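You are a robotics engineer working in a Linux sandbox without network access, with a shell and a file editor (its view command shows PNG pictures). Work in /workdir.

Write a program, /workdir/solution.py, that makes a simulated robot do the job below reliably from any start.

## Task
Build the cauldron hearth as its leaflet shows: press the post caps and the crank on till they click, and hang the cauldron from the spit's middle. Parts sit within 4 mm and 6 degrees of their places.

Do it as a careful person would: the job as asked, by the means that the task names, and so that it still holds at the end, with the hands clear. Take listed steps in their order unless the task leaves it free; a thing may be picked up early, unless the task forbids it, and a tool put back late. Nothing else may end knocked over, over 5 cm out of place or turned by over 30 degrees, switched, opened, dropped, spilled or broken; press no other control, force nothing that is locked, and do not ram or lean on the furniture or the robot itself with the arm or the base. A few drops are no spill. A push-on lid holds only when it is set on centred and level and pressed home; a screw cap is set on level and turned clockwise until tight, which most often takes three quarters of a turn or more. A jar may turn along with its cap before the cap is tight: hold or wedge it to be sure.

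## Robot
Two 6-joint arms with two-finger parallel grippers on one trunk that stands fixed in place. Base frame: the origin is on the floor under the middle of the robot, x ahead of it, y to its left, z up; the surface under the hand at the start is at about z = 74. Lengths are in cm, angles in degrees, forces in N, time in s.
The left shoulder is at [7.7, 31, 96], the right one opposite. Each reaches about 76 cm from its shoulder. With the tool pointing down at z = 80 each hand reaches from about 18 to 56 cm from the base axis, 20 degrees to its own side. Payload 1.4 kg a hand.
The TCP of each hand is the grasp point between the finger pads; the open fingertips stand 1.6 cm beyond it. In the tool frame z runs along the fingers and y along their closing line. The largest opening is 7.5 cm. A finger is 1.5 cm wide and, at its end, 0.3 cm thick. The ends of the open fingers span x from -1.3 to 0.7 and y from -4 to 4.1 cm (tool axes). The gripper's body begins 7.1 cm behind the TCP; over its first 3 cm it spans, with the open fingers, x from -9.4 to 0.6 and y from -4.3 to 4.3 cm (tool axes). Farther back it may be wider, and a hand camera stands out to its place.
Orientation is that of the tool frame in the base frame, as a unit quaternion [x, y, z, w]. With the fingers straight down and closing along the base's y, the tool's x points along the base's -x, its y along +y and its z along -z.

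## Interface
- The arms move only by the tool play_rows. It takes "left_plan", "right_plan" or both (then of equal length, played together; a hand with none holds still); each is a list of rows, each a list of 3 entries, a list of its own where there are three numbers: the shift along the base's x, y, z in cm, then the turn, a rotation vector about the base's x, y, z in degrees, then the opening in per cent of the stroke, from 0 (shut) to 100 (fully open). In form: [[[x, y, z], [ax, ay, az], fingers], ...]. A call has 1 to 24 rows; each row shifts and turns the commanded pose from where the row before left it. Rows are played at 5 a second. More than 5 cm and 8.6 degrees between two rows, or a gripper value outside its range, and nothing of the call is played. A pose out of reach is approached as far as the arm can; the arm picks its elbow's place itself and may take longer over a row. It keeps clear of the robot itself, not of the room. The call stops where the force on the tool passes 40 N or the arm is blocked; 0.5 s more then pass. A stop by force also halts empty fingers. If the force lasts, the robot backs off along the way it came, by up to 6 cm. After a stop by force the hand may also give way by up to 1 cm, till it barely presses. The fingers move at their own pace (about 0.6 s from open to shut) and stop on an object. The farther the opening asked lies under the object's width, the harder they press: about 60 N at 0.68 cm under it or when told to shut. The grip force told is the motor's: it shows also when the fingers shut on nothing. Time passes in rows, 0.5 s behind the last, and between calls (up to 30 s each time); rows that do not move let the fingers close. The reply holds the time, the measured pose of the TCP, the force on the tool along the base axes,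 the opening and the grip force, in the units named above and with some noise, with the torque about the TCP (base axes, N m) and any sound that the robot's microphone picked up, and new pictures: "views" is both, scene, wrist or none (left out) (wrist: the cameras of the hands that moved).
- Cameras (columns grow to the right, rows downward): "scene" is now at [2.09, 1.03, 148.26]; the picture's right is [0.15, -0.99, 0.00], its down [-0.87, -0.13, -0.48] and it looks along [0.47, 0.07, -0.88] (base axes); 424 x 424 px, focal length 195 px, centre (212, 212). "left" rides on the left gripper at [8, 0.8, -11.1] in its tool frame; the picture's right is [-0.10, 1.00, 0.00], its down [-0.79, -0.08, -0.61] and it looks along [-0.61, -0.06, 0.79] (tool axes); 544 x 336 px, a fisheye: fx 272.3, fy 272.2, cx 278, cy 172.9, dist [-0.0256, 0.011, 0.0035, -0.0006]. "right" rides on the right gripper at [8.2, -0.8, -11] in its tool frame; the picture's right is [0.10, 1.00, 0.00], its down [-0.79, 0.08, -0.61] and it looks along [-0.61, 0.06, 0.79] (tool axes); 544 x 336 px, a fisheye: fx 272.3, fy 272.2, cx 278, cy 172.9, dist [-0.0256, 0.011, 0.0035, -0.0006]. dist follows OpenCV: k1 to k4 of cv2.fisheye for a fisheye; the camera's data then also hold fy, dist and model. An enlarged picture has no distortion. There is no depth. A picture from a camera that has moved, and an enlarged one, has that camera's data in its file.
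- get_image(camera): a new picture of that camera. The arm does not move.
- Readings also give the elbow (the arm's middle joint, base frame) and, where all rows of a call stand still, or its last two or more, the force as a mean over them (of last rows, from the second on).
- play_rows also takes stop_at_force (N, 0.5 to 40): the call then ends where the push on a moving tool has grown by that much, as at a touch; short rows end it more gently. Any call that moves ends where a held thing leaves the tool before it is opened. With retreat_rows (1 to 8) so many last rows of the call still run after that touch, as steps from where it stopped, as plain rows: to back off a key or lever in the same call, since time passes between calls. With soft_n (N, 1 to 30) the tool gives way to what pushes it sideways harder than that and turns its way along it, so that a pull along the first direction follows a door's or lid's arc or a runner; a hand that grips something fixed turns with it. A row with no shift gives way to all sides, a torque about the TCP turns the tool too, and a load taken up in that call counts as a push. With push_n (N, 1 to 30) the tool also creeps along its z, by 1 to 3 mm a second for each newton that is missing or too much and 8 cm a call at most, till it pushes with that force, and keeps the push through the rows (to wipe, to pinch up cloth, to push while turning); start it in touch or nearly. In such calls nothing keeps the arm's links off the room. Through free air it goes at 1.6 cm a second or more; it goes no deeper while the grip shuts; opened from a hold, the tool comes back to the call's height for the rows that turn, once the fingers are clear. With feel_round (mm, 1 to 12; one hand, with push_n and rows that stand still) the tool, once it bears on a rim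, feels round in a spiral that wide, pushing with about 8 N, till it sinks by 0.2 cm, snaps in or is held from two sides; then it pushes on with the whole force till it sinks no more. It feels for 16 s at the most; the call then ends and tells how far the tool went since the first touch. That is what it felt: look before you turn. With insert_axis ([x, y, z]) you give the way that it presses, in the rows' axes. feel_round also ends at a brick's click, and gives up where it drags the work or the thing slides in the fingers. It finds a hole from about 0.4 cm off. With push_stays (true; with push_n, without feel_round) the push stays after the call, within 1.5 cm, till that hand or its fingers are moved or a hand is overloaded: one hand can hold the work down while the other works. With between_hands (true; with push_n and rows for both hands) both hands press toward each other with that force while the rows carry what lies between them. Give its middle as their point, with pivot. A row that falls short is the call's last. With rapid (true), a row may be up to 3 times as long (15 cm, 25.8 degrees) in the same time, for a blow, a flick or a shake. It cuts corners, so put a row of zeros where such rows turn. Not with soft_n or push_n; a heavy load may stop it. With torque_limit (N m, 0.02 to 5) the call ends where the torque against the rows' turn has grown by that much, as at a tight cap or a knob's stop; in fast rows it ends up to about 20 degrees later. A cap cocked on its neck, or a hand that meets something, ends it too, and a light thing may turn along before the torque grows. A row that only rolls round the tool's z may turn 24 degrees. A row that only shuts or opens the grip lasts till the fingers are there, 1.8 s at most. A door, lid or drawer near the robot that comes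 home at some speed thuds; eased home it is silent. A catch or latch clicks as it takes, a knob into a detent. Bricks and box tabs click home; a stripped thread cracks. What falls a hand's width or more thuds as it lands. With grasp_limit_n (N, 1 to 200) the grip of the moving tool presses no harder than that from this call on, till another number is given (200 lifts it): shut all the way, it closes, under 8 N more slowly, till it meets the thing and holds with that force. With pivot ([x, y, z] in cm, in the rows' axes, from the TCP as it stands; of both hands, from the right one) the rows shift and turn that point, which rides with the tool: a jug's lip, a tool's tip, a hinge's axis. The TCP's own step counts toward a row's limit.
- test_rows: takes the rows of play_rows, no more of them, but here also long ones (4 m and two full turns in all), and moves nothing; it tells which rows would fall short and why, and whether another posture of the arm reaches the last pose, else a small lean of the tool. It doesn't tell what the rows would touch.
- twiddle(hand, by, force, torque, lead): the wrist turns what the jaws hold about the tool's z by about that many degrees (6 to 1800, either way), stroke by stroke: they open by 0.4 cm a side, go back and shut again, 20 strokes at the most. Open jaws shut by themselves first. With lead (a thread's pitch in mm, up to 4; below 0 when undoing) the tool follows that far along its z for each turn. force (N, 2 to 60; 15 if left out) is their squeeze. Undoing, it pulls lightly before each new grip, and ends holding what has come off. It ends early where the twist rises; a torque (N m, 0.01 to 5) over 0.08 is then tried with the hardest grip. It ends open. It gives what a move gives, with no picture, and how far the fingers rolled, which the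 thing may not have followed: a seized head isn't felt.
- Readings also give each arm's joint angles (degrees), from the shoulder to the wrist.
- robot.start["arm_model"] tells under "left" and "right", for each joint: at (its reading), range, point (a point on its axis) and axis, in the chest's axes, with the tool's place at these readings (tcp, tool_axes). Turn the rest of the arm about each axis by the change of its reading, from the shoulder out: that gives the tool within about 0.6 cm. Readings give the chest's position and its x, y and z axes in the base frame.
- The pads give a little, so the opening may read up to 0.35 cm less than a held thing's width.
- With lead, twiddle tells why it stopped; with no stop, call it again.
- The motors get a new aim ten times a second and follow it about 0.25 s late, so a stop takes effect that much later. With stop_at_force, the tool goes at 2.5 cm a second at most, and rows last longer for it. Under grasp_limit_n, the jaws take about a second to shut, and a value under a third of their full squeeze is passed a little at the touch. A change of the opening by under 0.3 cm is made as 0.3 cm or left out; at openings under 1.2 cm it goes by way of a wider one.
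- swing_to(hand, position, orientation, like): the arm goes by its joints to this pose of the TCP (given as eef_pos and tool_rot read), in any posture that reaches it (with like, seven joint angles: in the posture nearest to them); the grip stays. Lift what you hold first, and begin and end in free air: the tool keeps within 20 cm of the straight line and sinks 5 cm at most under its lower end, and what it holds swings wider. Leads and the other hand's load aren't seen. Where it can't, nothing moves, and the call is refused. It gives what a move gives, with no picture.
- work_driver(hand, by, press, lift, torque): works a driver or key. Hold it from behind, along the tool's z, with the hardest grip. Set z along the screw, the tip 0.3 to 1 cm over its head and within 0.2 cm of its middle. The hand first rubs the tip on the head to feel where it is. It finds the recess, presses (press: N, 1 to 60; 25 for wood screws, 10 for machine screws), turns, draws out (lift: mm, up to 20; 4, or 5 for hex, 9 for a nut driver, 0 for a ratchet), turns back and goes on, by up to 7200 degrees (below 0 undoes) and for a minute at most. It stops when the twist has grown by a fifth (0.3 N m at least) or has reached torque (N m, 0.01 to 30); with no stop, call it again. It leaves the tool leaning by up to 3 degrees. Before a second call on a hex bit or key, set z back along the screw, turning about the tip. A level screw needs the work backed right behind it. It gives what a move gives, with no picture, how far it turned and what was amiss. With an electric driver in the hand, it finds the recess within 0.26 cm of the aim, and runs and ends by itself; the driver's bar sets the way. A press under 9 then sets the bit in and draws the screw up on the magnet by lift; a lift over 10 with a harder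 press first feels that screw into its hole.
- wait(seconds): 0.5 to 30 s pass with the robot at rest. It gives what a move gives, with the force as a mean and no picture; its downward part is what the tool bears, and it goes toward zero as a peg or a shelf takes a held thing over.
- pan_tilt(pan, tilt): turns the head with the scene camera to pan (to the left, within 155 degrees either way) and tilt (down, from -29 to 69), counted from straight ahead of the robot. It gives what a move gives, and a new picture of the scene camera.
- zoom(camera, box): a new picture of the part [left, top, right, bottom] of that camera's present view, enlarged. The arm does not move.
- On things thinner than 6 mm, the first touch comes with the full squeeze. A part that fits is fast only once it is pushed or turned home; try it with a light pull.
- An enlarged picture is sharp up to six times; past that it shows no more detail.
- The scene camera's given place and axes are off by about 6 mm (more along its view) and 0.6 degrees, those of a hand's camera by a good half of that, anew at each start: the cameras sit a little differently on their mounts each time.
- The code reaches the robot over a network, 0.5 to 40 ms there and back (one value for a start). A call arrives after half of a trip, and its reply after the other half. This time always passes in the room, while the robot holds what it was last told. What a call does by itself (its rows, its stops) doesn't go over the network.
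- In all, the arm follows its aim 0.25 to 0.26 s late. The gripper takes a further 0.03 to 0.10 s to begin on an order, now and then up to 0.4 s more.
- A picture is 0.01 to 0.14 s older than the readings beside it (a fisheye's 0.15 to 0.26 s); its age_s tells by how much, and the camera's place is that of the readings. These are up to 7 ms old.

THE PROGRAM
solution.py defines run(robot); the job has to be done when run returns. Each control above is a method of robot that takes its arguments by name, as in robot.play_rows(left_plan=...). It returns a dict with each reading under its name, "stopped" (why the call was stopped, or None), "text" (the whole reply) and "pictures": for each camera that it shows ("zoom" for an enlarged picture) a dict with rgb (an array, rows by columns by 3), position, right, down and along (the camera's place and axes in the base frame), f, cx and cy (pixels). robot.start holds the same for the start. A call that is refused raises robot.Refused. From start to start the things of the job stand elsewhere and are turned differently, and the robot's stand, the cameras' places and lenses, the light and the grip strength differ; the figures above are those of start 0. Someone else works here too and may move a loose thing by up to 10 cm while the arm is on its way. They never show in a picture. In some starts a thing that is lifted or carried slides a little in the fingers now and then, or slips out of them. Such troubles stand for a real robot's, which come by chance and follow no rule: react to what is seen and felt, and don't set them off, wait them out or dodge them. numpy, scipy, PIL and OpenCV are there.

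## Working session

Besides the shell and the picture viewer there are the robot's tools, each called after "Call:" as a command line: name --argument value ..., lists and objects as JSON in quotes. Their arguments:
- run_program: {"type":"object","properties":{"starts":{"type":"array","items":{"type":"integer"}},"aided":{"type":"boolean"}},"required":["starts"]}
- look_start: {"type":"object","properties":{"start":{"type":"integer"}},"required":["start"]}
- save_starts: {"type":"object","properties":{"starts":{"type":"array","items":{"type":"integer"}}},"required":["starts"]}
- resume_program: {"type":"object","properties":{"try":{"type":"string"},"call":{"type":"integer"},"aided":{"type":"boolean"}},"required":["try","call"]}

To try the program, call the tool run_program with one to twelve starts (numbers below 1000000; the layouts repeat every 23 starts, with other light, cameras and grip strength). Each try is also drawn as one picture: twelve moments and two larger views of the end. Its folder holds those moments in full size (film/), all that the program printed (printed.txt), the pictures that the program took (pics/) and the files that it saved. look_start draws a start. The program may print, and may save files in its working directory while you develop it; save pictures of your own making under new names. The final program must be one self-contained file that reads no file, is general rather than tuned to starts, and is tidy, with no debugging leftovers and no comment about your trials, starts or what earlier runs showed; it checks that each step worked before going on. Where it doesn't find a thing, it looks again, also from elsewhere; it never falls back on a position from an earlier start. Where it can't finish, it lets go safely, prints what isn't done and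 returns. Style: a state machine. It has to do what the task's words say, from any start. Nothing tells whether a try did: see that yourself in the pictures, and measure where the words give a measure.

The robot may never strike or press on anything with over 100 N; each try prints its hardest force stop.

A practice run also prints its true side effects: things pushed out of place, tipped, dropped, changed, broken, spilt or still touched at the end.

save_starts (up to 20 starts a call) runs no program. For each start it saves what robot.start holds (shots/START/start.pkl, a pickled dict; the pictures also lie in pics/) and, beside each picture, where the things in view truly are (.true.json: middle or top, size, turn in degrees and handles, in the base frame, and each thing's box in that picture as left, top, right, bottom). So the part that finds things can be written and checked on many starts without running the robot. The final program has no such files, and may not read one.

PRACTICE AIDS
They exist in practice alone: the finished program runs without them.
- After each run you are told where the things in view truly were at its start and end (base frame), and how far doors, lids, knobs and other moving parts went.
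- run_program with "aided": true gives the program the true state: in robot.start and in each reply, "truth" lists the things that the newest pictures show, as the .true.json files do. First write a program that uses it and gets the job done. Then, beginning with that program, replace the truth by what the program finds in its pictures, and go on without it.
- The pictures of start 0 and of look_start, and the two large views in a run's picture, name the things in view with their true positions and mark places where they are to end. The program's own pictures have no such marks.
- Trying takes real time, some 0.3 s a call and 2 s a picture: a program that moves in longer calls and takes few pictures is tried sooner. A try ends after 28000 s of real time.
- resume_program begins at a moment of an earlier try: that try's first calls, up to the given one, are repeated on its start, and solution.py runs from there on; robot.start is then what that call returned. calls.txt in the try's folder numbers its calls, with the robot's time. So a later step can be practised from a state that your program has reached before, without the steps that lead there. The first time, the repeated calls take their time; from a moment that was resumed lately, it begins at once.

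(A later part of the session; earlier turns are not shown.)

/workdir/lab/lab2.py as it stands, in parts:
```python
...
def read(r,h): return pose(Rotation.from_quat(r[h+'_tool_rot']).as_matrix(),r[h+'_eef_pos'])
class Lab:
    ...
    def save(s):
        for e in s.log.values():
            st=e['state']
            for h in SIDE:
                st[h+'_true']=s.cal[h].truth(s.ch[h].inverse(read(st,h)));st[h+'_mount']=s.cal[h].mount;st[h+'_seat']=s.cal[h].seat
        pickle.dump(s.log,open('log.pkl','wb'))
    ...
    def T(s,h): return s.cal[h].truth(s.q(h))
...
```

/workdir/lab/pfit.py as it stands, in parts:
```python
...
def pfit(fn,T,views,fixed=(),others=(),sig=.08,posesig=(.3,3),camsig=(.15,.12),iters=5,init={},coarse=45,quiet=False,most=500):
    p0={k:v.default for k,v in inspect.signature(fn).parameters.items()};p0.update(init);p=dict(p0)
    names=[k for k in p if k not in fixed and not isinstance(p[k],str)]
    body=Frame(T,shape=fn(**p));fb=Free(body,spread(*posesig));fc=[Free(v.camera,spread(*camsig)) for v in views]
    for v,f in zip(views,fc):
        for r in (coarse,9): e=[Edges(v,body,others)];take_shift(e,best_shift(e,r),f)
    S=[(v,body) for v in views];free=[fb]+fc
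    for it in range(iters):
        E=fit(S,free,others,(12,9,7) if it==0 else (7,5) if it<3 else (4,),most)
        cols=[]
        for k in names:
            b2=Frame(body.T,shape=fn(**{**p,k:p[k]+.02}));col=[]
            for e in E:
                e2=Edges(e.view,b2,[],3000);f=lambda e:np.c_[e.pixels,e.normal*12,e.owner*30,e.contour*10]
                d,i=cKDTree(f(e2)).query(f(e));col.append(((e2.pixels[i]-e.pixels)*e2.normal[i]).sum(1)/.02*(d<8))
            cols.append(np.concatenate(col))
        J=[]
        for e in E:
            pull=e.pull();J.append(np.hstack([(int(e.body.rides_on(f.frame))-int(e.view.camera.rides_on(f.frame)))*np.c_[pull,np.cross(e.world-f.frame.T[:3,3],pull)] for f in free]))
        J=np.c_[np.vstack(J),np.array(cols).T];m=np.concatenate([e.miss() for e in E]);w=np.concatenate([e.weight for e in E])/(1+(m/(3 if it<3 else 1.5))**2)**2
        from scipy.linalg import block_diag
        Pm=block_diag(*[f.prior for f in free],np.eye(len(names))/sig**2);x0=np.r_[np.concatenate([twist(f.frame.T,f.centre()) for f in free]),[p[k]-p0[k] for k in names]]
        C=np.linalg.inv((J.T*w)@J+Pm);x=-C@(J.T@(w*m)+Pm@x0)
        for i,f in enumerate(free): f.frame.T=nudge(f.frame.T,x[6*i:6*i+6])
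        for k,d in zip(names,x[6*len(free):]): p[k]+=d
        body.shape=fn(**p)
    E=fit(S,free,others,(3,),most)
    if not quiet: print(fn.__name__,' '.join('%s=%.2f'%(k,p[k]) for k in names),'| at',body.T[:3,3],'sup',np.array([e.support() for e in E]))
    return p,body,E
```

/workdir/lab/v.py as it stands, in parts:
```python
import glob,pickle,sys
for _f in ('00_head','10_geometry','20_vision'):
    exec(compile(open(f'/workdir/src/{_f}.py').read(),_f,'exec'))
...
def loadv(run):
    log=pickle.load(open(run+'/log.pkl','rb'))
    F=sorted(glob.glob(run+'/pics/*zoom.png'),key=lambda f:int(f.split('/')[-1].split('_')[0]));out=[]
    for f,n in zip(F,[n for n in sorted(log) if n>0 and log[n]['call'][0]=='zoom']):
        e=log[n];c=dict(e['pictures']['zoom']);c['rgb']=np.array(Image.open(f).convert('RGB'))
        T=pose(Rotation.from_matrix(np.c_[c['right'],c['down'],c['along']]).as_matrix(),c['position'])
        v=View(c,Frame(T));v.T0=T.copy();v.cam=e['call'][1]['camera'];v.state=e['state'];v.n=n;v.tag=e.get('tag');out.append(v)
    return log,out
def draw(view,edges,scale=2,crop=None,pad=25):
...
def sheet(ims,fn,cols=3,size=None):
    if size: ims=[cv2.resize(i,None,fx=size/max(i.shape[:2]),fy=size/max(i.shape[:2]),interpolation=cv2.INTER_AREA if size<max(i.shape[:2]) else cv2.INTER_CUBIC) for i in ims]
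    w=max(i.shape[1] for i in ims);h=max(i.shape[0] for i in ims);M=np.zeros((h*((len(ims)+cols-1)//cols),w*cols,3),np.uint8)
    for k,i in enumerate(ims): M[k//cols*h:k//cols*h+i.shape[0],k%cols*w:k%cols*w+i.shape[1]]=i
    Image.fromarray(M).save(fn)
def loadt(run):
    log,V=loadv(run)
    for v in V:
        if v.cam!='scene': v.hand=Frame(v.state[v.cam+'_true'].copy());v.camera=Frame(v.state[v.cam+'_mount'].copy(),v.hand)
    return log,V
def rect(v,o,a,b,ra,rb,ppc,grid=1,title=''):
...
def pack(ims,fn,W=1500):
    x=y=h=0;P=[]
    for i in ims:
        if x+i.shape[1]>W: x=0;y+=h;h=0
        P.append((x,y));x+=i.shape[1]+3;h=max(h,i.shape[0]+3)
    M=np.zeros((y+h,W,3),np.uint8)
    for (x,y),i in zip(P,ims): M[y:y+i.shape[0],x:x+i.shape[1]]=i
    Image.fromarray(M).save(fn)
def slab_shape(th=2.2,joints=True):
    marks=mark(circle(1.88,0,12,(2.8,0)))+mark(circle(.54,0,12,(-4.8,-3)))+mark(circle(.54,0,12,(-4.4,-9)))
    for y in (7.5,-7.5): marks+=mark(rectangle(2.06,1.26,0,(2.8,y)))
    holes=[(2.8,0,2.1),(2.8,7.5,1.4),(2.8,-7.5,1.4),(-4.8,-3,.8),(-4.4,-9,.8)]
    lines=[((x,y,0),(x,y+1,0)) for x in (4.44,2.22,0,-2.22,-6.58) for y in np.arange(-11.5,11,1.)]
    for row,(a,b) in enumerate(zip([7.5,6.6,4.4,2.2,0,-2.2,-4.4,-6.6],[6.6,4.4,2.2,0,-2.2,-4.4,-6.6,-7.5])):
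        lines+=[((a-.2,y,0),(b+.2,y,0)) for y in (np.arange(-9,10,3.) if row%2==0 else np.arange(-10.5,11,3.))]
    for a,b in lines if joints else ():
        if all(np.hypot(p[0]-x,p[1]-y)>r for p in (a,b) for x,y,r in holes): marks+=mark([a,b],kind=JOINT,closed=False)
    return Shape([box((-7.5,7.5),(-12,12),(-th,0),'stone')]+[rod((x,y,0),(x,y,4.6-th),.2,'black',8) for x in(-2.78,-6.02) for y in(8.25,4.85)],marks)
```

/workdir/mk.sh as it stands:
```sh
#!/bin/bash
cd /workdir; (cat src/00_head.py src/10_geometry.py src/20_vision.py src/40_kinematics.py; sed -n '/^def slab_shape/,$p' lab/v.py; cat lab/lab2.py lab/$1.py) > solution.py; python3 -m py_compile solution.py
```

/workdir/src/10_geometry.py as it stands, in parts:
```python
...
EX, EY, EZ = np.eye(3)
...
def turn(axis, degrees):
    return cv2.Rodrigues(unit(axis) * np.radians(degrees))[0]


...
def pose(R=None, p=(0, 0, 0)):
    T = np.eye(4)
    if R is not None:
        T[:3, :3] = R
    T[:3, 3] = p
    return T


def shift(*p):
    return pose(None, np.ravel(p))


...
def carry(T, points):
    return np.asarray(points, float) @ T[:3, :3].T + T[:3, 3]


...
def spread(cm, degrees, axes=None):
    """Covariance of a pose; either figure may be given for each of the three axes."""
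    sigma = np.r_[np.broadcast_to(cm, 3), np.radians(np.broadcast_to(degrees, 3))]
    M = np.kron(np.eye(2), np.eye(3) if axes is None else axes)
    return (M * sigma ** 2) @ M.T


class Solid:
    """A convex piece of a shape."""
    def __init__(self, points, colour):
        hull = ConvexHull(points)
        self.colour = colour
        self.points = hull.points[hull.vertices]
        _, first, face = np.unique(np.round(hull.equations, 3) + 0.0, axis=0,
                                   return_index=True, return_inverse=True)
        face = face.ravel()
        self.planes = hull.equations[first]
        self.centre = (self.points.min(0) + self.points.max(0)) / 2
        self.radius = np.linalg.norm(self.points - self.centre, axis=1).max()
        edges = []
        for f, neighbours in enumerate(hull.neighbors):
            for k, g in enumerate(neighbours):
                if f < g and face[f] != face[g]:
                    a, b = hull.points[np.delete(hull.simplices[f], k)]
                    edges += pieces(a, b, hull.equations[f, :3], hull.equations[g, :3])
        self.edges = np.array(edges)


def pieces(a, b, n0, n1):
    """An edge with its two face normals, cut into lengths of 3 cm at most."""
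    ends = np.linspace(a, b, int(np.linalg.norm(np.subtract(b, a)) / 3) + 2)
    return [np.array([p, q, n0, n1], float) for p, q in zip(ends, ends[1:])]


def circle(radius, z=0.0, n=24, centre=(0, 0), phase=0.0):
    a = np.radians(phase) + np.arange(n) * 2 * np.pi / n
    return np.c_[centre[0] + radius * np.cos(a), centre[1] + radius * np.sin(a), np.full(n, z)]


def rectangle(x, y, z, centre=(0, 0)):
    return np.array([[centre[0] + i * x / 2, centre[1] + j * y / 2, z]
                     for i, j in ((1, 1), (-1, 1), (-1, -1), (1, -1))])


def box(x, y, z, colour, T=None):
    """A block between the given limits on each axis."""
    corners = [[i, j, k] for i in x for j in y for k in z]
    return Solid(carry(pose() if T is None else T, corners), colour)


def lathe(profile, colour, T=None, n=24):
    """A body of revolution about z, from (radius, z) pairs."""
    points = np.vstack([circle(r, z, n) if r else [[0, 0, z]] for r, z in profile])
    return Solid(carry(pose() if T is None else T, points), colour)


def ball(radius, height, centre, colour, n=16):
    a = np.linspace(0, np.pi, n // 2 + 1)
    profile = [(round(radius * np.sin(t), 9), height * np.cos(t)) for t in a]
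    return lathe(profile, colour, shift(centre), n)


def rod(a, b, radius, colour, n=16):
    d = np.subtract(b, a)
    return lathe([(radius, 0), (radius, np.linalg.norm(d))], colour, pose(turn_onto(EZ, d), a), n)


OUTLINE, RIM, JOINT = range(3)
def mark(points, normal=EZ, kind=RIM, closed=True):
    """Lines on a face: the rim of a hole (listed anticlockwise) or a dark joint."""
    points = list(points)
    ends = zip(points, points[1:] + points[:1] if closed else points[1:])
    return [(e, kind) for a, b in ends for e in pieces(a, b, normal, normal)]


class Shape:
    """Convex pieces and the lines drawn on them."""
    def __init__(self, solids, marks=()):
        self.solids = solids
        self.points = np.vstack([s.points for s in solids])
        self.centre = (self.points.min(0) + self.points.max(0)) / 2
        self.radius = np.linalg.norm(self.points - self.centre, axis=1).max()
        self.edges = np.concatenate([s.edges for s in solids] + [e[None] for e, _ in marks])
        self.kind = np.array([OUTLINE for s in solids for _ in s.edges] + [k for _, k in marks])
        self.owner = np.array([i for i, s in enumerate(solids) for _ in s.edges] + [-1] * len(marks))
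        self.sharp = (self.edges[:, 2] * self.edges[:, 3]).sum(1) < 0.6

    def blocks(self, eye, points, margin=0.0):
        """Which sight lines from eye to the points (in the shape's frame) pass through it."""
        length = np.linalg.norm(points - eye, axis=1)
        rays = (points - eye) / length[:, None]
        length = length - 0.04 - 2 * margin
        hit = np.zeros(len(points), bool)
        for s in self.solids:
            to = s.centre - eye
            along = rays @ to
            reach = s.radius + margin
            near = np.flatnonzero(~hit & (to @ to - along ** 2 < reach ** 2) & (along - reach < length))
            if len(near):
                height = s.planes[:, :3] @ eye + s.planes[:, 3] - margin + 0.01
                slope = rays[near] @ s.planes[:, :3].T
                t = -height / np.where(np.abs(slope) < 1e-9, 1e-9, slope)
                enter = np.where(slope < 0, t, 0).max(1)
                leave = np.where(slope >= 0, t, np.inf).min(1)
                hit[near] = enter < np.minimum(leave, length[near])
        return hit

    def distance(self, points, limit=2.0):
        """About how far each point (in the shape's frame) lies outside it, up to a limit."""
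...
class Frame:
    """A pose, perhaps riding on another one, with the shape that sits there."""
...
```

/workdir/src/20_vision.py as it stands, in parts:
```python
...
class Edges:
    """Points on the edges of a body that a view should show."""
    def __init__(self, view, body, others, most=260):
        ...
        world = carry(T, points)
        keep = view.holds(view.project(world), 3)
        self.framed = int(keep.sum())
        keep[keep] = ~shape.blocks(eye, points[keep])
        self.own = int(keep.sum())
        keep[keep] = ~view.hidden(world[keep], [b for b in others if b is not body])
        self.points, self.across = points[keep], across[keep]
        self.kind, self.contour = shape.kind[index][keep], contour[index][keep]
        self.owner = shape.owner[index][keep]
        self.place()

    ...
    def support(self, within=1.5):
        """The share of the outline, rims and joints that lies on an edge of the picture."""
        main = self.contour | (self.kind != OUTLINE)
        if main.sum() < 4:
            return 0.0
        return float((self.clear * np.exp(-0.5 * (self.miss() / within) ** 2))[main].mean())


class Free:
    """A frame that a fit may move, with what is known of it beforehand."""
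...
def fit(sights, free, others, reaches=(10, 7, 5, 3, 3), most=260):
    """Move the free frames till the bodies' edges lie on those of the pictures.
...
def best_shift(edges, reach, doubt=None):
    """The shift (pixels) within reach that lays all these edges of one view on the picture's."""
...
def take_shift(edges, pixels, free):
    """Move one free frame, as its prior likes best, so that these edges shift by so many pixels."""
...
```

```bash
cd /workdir; cat > o11.py <<'E'
from lab.v import *
I=[]
for s in range(23,35):
    log,V=loadv(f'runs/013_start{s}')
    if s<25: print([(round(v.f,1),v.centre,v.size) for v in V[:2]], V[0].camera.T[:3,3])
    M=np.vstack([np.hstack([v.rgb for v in V[3*j:3*j+3]]) for j in range(2)])
    Image.fromarray(M).save(f'v/m{s}.png');I.append(cv2.resize(M[:680,50:1200],None,fx=.46,fy=.46,interpolation=cv2.INTER_AREA))
sheet(I,'v/a.png',3)
E
python3 o11.py
```

```text
[(664.5, array([687.5, 487.5]), array([424, 424])), (664.5, array([263.5, 487.5]), array([424, 424]))] [  2.94   0.01 149.07]
[(774.0, array([687.5, 487.5]), array([424, 424])), (774.0, array([263.5, 487.5]), array([424, 424]))] [  2.95   0.   149.09]
```

View /workdir/v/a.png

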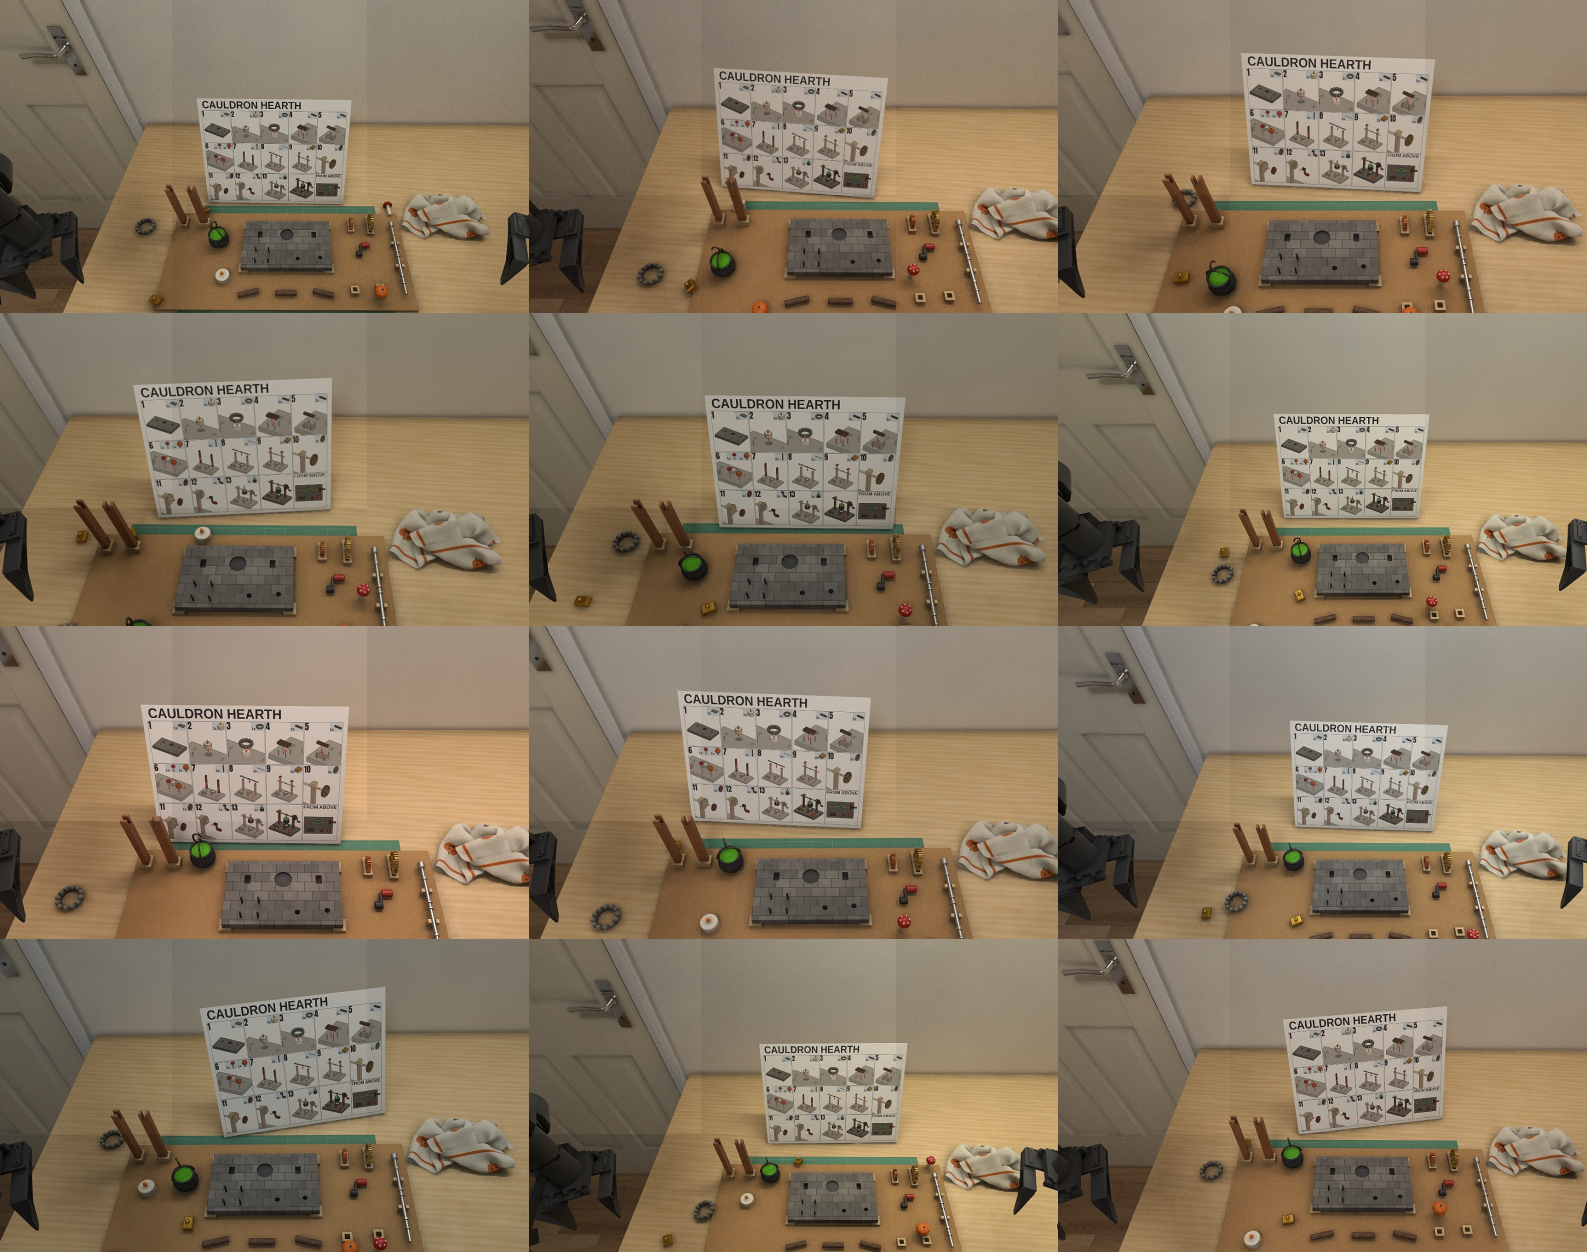

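```bash
cd /workdir
cat > o12.py <<'E'
from lab.v import *
log,V=loadt('runs/006_start7')
I=[rect(V[36],(37.7,45,75.38),EX,EY,(-3.6,3.6),(-3.6,3.6),62,1,'ring top'),V[37].rgb[50:500,50:500]]
I+=[rect(V[i],(50.3,y,z),EX,EZ,(-3,3),(-3,3),70,1,'gear%d'%i) for i,y,z in ((55,-22.3,77.4),(56,-22.3,77.4),(57,-21.5,77.4),(57,-16,76.65))]
pack(I,'v/a.png',1330)
E
python3 o12.py
```

```text
(no output)
```

View /workdir/v/a.png

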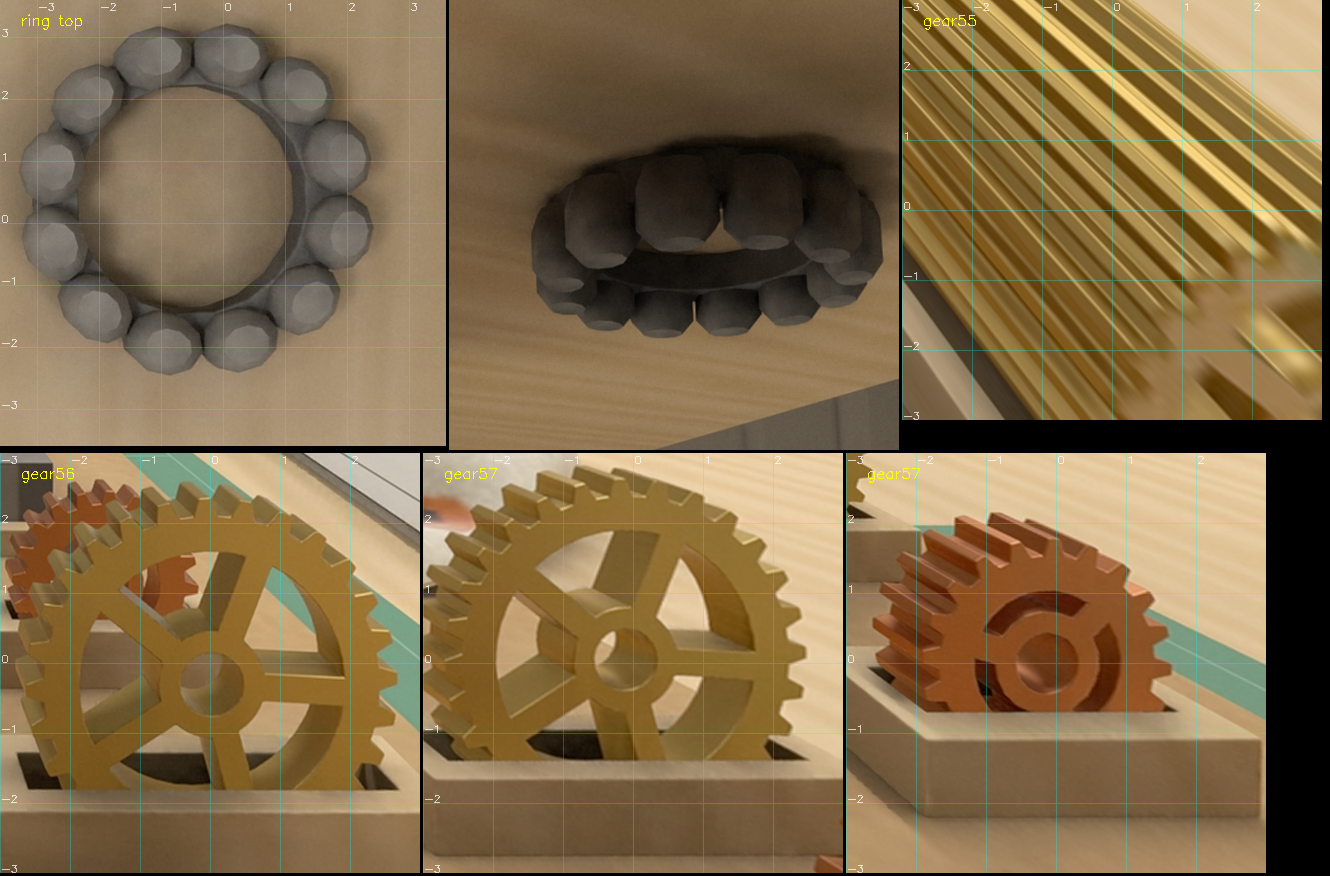

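```bash
cd /workdir; python3 - <<'E'
import re
s=open('src/10_geometry.py').read()
s=s.replace('''def box(x, y, z, colour, T=None):''','''def directions(n):
    """Unit vectors spread evenly over the sphere."""
    k = np.arange(n) + 0.5
    z, a = 1 - 2 * k / n, k * np.pi * (3 - 5 ** 0.5)
    return np.c_[np.sqrt(1 - z * z) * np.cos(a), np.sqrt(1 - z * z) * np.sin(a), z]


def box(x, y, z, colour, T=None):''')
s=s.replace('''        self.edges = np.array(edges)

''','''        self.edges = np.array(edges)
        self.triangles, self.normals = hull.points[hull.simplices], hull.equations[:, :3]

''')
s=s.replace('''def lathe(profile''','''def prism(outline, z, colour, T=None):
    """A convex outline in the xy plane, drawn out between two heights."""
    return Solid(carry(pose() if T is None else T, [[*p[:2], k] for p in outline for k in z]), colour)


def band(inner, outer, z, colour, n):
    """A flat ring in n pieces."""
    a, b = circle(inner, 0, n), circle(outer, 0, n)
    return [prism([a[i - 1], b[i - 1], a[i], b[i]], z, colour) for i in range(n)]


def lathe(profile''')
old=s[s.index("        self.edges = np.concatenate([s.edges for s in solids]"):s.index("    def blocks(")]
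new='''        edges = np.concatenate([s.edges for s in solids])
        middle, n0, n1 = edges[:, :2].mean(1), edges[:, 2], edges[:, 3]
        bare = np.minimum(self.distance(middle + 0.03 * n0 - 0.01 * n1, 0.1),
                          self.distance(middle + 0.03 * n1 - 0.01 * n0, 0.1)) > 0
        self.edges = np.concatenate([edges[bare]] + [e[None] for e, _ in marks])
        self.kind = np.array([OUTLINE] * bare.sum() + [k for _, k in marks])
        self.sharp = (self.edges[:, 2] * self.edges[:, 3]).sum(1) < 0.6

    def surface(self, spacing):
        """Points about evenly spread over the outside, their normals, colours and the area of each."""
        triangles = np.concatenate([s.triangles for s in self.solids])
        normals = np.concatenate([s.normals for s in self.solids])
        colours = np.array([s.colour for s in self.solids for _ in s.normals])
        sides = triangles[:, 1:] - triangles[:, :1]
        total = np.cumsum(np.linalg.norm(np.cross(sides[:, 0], sides[:, 1]), axis=1) / 2)
        k = np.searchsorted(total, np.arange(0.5, total[-1] / spacing ** 2 - 0.5) * spacing ** 2)
        u = np.outer(np.arange(len(k)), (0.7548777, 0.5698403)) % 1
        u = np.where(u.sum(1, keepdims=True) > 1, 1 - u, u)
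        points = triangles[k, 0] + (u[:, :, None] * sides[k]).sum(1)
        bare = self.distance(points + 0.02 * normals[k], 0.1) > 0
        return points[bare], normals[k][bare], colours[k][bare], spacing ** 2

'''
s=s.replace(old,new)
open('src/10_geometry.py','w').write(s)
s=open('src/20_vision.py').read()
s=s.replace("        self.owner = shape.owner[index][keep]\n","")
open('src/20_vision.py','w').write(s)
E
cat > src/30_kit.py <<'E'
# ---------------------------------------------------------------- the kit

# Heights below the slab's top, and the lower edge of the forks above it.
BOARD_Z, TABLE_Z, HOLE_DEPTH, RECESS_DEPTH = -2.2, -3.1, 1.6, 0.5
POST_LENGTH, FORK_DEPTH, CAP_DEPTH = 16.2, 1.8, 0.8
RECESS, TOADSTOOL_HOLE, PUMPKIN_HOLE = (2.8, 0.0), (-4.8, -3.0), (-4.4, -9.0)
SOCKETS, WOODPILE = ((2.8, 7.5), (2.8, -7.5)), (-4.4, 6.55)
BOARD_EDGES, MAT_EDGES, TABLE_FRONT = ((-18, 12), (-33, 33)), ((-21.2, 15), (-26.8, 26.8)), -23.3
ALONG_Y = turn(EX, -90)


def slab_shape():
    marks = mark(circle(1.88, 0, 12, RECESS))
    for hole in (TOADSTOOL_HOLE, PUMPKIN_HOLE):
        marks += mark(circle(0.54, 0, 12, hole))
    for socket in SOCKETS:
        marks += mark(rectangle(2.06, 1.26, 0, socket))
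    holes = [(RECESS, 2.1), (TOADSTOOL_HOLE, 0.8), (PUMPKIN_HOLE, 0.8)] + [(s, 1.4) for s in SOCKETS]
    joints = [((x, y, 0), (x, y + 1, 0)) for x in (4.44, 2.22, 0, -2.22, -6.58) for y in np.arange(-11.5, 11)]
    rows = (7.5, 6.6, 4.4, 2.2, 0, -2.2, -4.4, -6.6, -7.5)
    for i, (far, near) in enumerate(zip(rows, rows[1:])):
        joints += [((far - 0.2, y, 0), (near + 0.2, y, 0)) for y in np.arange(-9 - 1.5 * (i % 2), 11, 3)]
    for joint in joints:
        if all(np.hypot(p[0] - x, p[1] - y) > r for p in joint for (x, y), r in holes):
            marks += mark(joint, kind=JOINT, closed=False)
    pins = [rod((x, y, 0), (x, y, 2.4), 0.2, "black", 8) for x in (-2.78, -6.02) for y in (8.25, 4.85)]
    return Shape([box((-7.5, 7.5), (-12, 12), (BOARD_Z, 0), "slab")] + pins, marks)


def holder_shapes():
    """The stands and cradles on the board, and the brackets round the slab."""
    blocks = [(7.8, 30, 3.2, 2.4, 1.5), (7.8, 24.2, 2.4, 3.2, 1.5), (7, -18.4, 4.7, 1.9, 1.0),
              (7, -23.9, 6.2, 1.9, 1.0), (-13.3, -17.5, 2.1, 2.1, 1.2), (-12.8, -24, 2.1, 2.1, 1.2),
              (0.4, -30, 1.0, 2.0, 1.7), (-6.6, -30, 1.0, 2.0, 1.7)]
    blocks += [(7 * i, 11.5 * j, 2.4, 2.4, 1.0) for i in (1, -1) for j in (1, -1)]
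    return [Shape([prism(rectangle(a, b, 0, (x, y)), (BOARD_Z, BOARD_Z + h), "holder")]) for x, y, a, b, h in blocks]


def bevelled(x, y, z, bevel, colour, centre=(0, 0)):
    """A block whose upper edges are chamfered."""
    layers = [(x, y, z[0]), (x, y, z[1] - bevel), (x - 2 * bevel, y - 2 * bevel, z[1])]
    return Solid(np.vstack([rectangle(*layer, centre) for layer in layers]), colour)


def flame_shape():
    return Shape([lathe([(1.77, 0), (1.77, 1.88), (1.65, 2.0)], "white", n=32),
                  lathe([(0.28, 2.0), (0.45, 2.55), (0.27, 3.3), (0, 3.8)], "orange", n=12)])


def ring_shape():
    profile = [(0.6, 0), (1, 0.33), (1, 0.95), (0.55, 1.34)]
    stone = np.vstack([circle(r, z, 12) for r, z in profile]) * (0.51, 0.63, 1) + (2.42, 0, 0)
    stones = [Solid(stone @ turn(EZ, a).T, "grey") for a in np.arange(13) * 360 / 13]
    return Shape(stones + band(1.87, 2.55, (0, 0.85), "grey", 26))


def log_shape():
    return Shape([lathe([(0.6, -2.7), (0.7, -2.6), (0.7, 2.6), (0.6, 2.7)], "bark")])


def toadstool_shape():
    return Shape([lathe([(0.5, 0), (0.5, 3.54)], "white"),
                  lathe([(1.36, 3.54), (1.36, 3.89), (1.08, 4.52), (0.5, 4.91), (0, 5.0)], "red")])


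def pumpkin_shape():
    body = [(0.73, 1.65), (1.49, 2.0), (1.67, 2.64), (1.67, 3.25), (1.34, 3.87), (0.84, 4.02)]
    return Shape([lathe([(0.5, 0), (0.5, 1.65)], "orange"), lathe(body, "orange"),
                  lathe([(0.19, 4.0), (0.19, 4.7)], "bark", n=8)])


def post_shape():
    fork = (POST_LENGTH - FORK_DEPTH, POST_LENGTH)
    prongs = [bevelled(0.55, 1.2, fork, 0.13, "wood", (x, 0)) for x in (0.725, -0.725)]
    return Shape([box((-1, 1), (-0.6, 0.6), (0, fork[0]), "wood")] + prongs)


def cap_shape():
    return Shape([bevelled(2.8, 2.0, (0, 1.34), 0.19, "brass"), ball(0.44, 0.44, (0, 0, 1.8), "brass")])


def spit_shape():
    """z runs from the middle toward the knob."""
    collars = [(6.4, 0.61, 0.37, 0.27), (-6.4, 0.61, 0.37, 0.27), (0.7, 0.68, 0.32, 0.12),
               (-0.7, 0.68, 0.32, 0.12), (-8.57, 0.62, 0.26, 0.12)]
    solids = [lathe([(0.28, -11.6), (0.4, -11.45), (0.4, 8.8)], "steel", n=16),
              lathe([(0.4, 8.8), (0.8, 9.12), (0.8, 10.31), (0.5, 10.62)], "steel")]
    return Shape(solids + [lathe([(0.4, z - foot), (r, z - top), (r, z + top), (0.4, z + foot)], "steel", n=16)
                           for z, r, foot, top in collars])


def gear_shape(radius, teeth, spokes, colour):
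    faces, root, window = (-0.4, 0.4), radius - 0.29, radius - 0.7
    tooth = [(root - 0.03, -0.16), (root - 0.03, 0.16), (radius, -0.08), (radius, 0.08)]
    solids = [lathe([(0.75, z) for z in faces], colour, n=20)] + band(window, root, faces, colour, teeth)
    solids += [prism(tooth, faces, colour, pose(turn(EZ, 360 * i / teeth))) for i in range(teeth)]
    solids += [box((0.6, window + 0.1), (-0.19, 0.19), faces, colour, pose(turn(EZ, 360 * i / spokes)))
               for i in range(spokes)]
    return Shape(solids, [m for z in faces for m in mark(circle(0.45, z, 16), np.sign(z) * EZ)])


def crank_shape():
    """z leaves the socket's mouth, x runs along the arm."""
    handle = [(0.63, -4.03), (0.8, -3.86), (0.8, -1.71), (0.63, -1.61)]
    return Shape([lathe([(0.8, -1.61), (0.8, 0)], "black"), box((0, 2.92), (-0.46, 0.46), (-1.61, -1.11), "black"),
                  lathe(handle, "red", shift(2.82, 0, 0))], mark(circle(0.43, 0, 16)))


def cauldron_shape():
    """The bail spans y, the hook opens toward x."""
    half = [(0, 2.61, 4.27), (0, 2.28, 5.53), (0, 1.36, 6.5)]
    bail = half + [(0, 0, 6.89)] + [(x, -y, z) for x, y, z in half[::-1]]
    bow = [(-0.78 * np.cos(a), 0, 9.12 + 0.78 * np.sin(a)) for a in np.radians([0, 40, 80, 120, 160])]
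    hook = [(0, 0, 6.89), (-0.78, 0, 7.92)] + bow + [(0.89, 0, 8.77)]
    wires = [rod(a, b, 0.18, "black", 8) for line in (bail, hook) for a, b in zip(line, line[1:])]
    return Shape([lathe([(1.79, 0), (2.66, 1.1), (2.81, 2.11), (2.65, 3.03), (2.17, 3.94)], "black"),
                  lathe([(2.17, 3.94), (2.48, 4.25), (2.48, 4.45)], "black"),
                  lathe([(2.0, 4.4), (2.0, 4.46)], "brew")] + wires)
E
cat > lab/v.py.new <<'E'
E
rm lab/v.py.new; python3 - <<'E'
s=open('/workdir/lab/v.py').read()
s=s.replace("for _f in ('00_head','10_geometry','20_vision'):","for _f in [f.split('/')[-1][:-3] for f in sorted(glob.glob('/workdir/src/*.py'))]:")
s=s[:s.index('def slab_shape')]
open('/workdir/lab/v.py','w').write(s)
E
sed -i "s#; sed -n '/^def slab_shape/,\$p' lab/v.py;# src/30_kit.py;#" mk.sh; cat mk.sh
cat > o13.py <<'E'
from lab.v import *
import time
log,V=loadt('runs/006_start7');I=[]
def go(shape,T,idx,spins,others=(),show=True):
    best=None
    for sp in spins:
        b=Frame(T@pose(turn(EZ,sp)),shape=shape);vs=[V[i] for i in idx]
        for v in vs: v.camera.local=v.state[v.cam+'_mount'].copy()
        fc=[Free(v.camera,spread(.2,.15)) for v in vs]
        for v,f in zip(vs,fc):
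            for r in (45,9): e=[Edges(v,b,others)];take_shift(e,best_shift(e,r),f)
        E=fit([(v,b) for v in vs],[Free(b,spread(.4,(1,1,6),T[:3,:3]))]+fc,others,(12,9,7,5,3,3),500)
        s=np.mean([e.support() for e in E])
        if best is None or s>best[0]: best=(s,sp,[draw(v,E,1,True,15) for v in vs],b.T)
    if show: I.extend(best[2])
    return round(best[0],2),best[1],best[3][:3,3]
t=time.time()
print('ring',go(ring_shape(),shift(37.3,45.3,74),[36,37],range(0,28,7)))
H=[Frame(shift(43.3,2,77.1),shape=s,margin=.2) for s in holder_shapes()]
for n in (26,28,30): print('big',n,go(gear_shape(2.52,n,5,'brass'),pose(ALONG_Y,(50.3,-21.9,77.4)),[56,57],[0],H,n==28))
for n in (16,18,20): print('little',n,go(gear_shape(1.75,n,3,'copper'),pose(ALONG_Y,(50.3,-16.4,76.65)),[57,55],[0,180],H,n==18))
print(time.time()-t)
sheet(I,'v/a.png',3,420)
E
python3 o13.py
```

```text
#!/bin/bash
cd /workdir; (cat src/00_head.py src/10_geometry.py src/20_vision.py src/40_kinematics.py src/30_kit.py; cat lab/lab2.py lab/$1.py) > solution.py; python3 -m py_compile solution.py
ring (np.float64(0.4), 7, array([37.35, 45.42, 74.24]))
big 26 (np.float64(0.49), 0, array([ 50.14, -21.85,  77.42]))
big 28 (np.float64(0.44), 0, array([ 50.17, -21.85,  77.41]))
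big 30 (np.float64(0.56), 0, array([ 50.05, -22.11,  77.49]))
little 16 (np.float64(0.64), 0, array([ 50.18, -16.56,  76.68]))
little 18 (np.float64(0.67), 180, array([ 50.18, -16.58,  76.59]))
little 20 (np.float64(0.78), 180, array([ 50.08, -16.54,  76.75]))
2.5840415954589844
```

```bash
cd /workdir; sed -i 's/n==28/n==30/; s/n==18/n==20/; s/(26,28,30)/(30,32)/; s/(16,18,20)/(20,22)/' o13.py; python3 o13.py
```

```text
ring (np.float64(0.4), 7, array([37.35, 45.42, 74.24]))
big 30 (np.float64(0.56), 0, array([ 50.05, -22.11,  77.49]))
big 32 (np.float64(0.55), 0, array([ 50.05, -22.1 ,  77.49]))
little 20 (np.float64(0.78), 180, array([ 50.08, -16.54,  76.75]))
little 22 (np.float64(0.62), 0, array([ 50.22, -16.53,  76.58]))
2.0459158420562744
```

View /workdir/v/a.png

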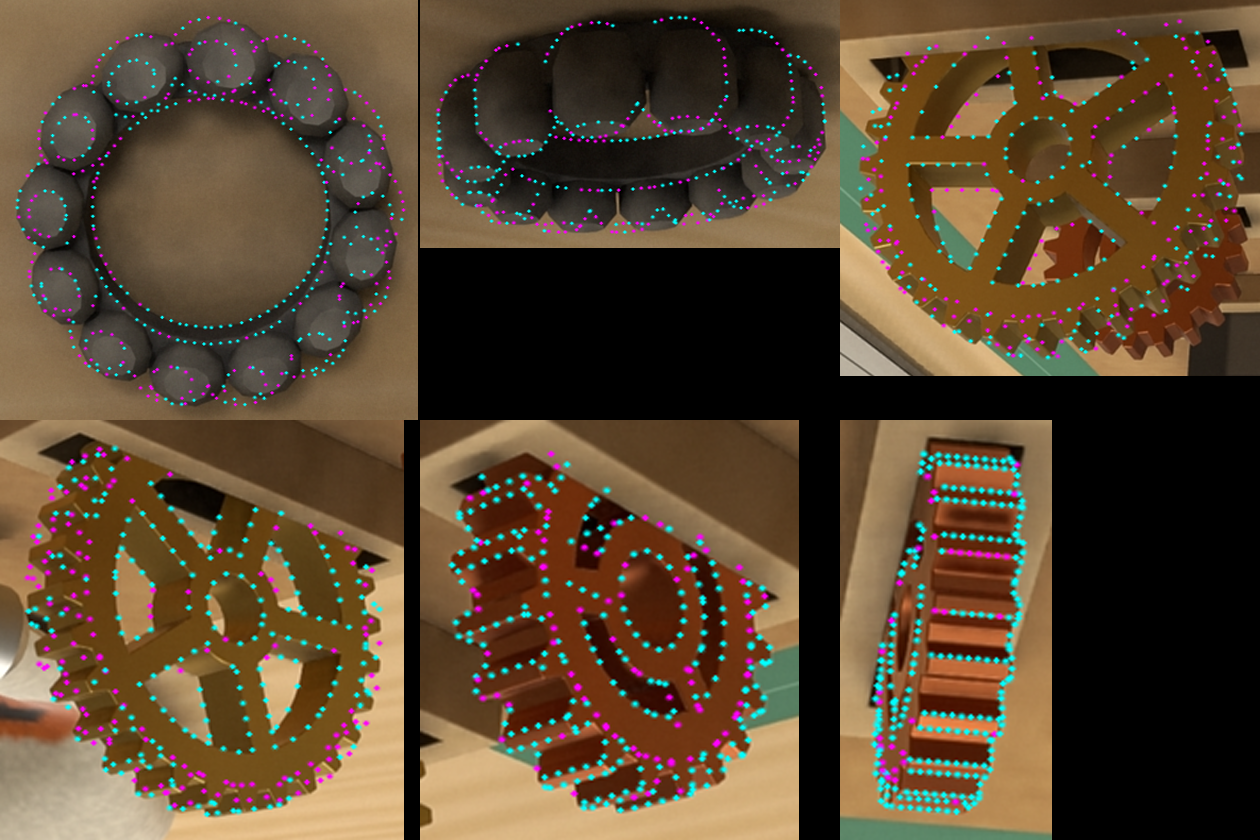

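```bash
cd /workdir; sed -i 's/e.owner\*30,//' lab/pfit.py; cat > o14.py <<'E'
from lab.pfit import *
log,V=loadt('runs/006_start7');I=[]
def reset():
    for v in V:
        if v.cam!='scene': v.camera.local=v.state[v.cam+'_mount'].copy()
def ring(rs=2.36,a=.48,b=.6,h=1.33,z1=.33,z2=.95,t=.55,f=.6,ri=1.84,hb=.85):
    st=np.vstack([circle(r,z,12) for r,z in [(f,0),(1,z1),(1,z2),(t,h)]])*(a,b,1)+(rs,0,0)
    return Shape([Solid(st@turn(EZ,k).T,'grey') for k in np.arange(13)*360/13]+band(ri,2.5,(0,hb),'grey',26))
for sp in (3,7):
    reset();p,b,E=pfit(ring,pose(turn(EZ,sp),(37.3,45.4,74)),[V[36],V[37]],posesig=((.4,.4,.02),(.3,.3,8)),camsig=(.25,.15),iters=6)
I+=[draw(V[i],E,1,True,15) for i in (36,37)]
H=[Frame(shift(43.3,2,77.1),shape=s,margin=.2) for s in holder_shapes()]
def mk(teeth,spokes,ph,R):
  def gear(radius=R,dr=.29,dw=.7,w0=.16,w1=.08,hub=.75,sw=.19,hole=.45,t=.4):
    faces,root,window=(-t,t),radius-dr,radius-dw
    tooth=[(root-.03,-w0),(root-.03,w0),(radius,-w1),(radius,w1)]
    S=[lathe([(hub,z) for z in faces],'b',n=20)]+band(window,root,faces,'b',teeth)
    S+=[prism(tooth,faces,'b',pose(turn(EZ,360*(i+ph)/teeth))) for i in range(teeth)]
    S+=[box((.6,window+.1),(-sw,sw),faces,'b',pose(turn(EZ,360*i/spokes))) for i in range(spokes)]
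    return Shape(S,[m for z in faces for m in mark(circle(hole,z,16),np.sign(z)*EZ)])
  return gear
for n,ph in ((28,0),(28,.5),(30,0),(30,.5)):
    reset();print(n,ph,end=' ');pfit(mk(n,5,ph,2.52),pose(ALONG_Y,(50.3,-21.9,77.4)),[V[56],V[57]],others=H,posesig=(.1,(1,2,1)),camsig=(.25,.15),iters=4,fixed=('radius',))
for n,ph,sp in ((20,0,0),(20,.5,0),(20,0,180),(20,.5,180)):
    reset();print(n,ph,sp,end=' ');pfit(mk(n,3,ph,1.75),pose(ALONG_Y@turn(EZ,sp),(50.3,-16.4,76.65)),[V[57],V[55]],others=H,posesig=(.1,(1,2,1)),camsig=(.25,.15),iters=4,fixed=('radius',))
E
python3 o14.py
```

```text
ring rs=2.38 a=0.49 b=0.64 h=1.35 z1=0.32 z2=0.94 t=0.54 f=0.60 ri=1.88 hb=0.79 | at [37.34 45.41 74.  ] sup [0.46 0.34]
ring rs=2.36 a=0.47 b=0.62 h=1.32 z1=0.34 z2=0.97 t=0.53 f=0.58 ri=1.84 hb=0.82 | at [37.16 45.28 74.01] sup [0.33 0.43]
28 0 gear dr=0.21 dw=0.68 w0=0.12 w1=0.09 hub=0.73 sw=0.19 hole=0.45 t=0.38 | at [ 50.25 -21.91  77.4 ] sup [0.56 0.63]
28 0.5 gear dr=0.31 dw=0.70 w0=0.21 w1=0.07 hub=0.73 sw=0.19 hole=0.44 t=0.38 | at [ 50.23 -21.95  77.43] sup [0.8  0.82]
30 0 gear dr=0.23 dw=0.70 w0=0.15 w1=0.09 hub=0.73 sw=0.19 hole=0.44 t=0.38 | at [ 50.23 -21.94  77.42] sup [0.68 0.69]
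30 0.5 gear dr=0.25 dw=0.70 w0=0.19 w1=0.06 hub=0.73 sw=0.18 hole=0.44 t=0.38 | at [ 50.23 -21.94  77.43] sup [0.7  0.69]
20 0 0 gear dr=0.22 dw=0.72 w0=0.15 w1=0.07 hub=0.74 sw=0.20 hole=0.44 t=0.39 | at [ 50.23 -16.43  76.69] sup [0.83 0.89]
20 0.5 0 gear dr=0.28 dw=0.72 w0=0.17 w1=0.07 hub=0.75 sw=0.20 hole=0.44 t=0.39 | at [ 50.26 -16.42  76.65] sup [0.84 0.77]
20 0 180 gear dr=0.21 dw=0.72 w0=0.15 w1=0.08 hub=0.74 sw=0.21 hole=0.45 t=0.39 | at [ 50.23 -16.43  76.69] sup [0.79 0.88]
20 0.5 180 gear dr=0.27 dw=0.73 w0=0.18 w1=0.07 hub=0.76 sw=0.20 hole=0.43 t=0.40 | at [ 50.27 -16.45  76.65] sup [0.72 0.76]
```

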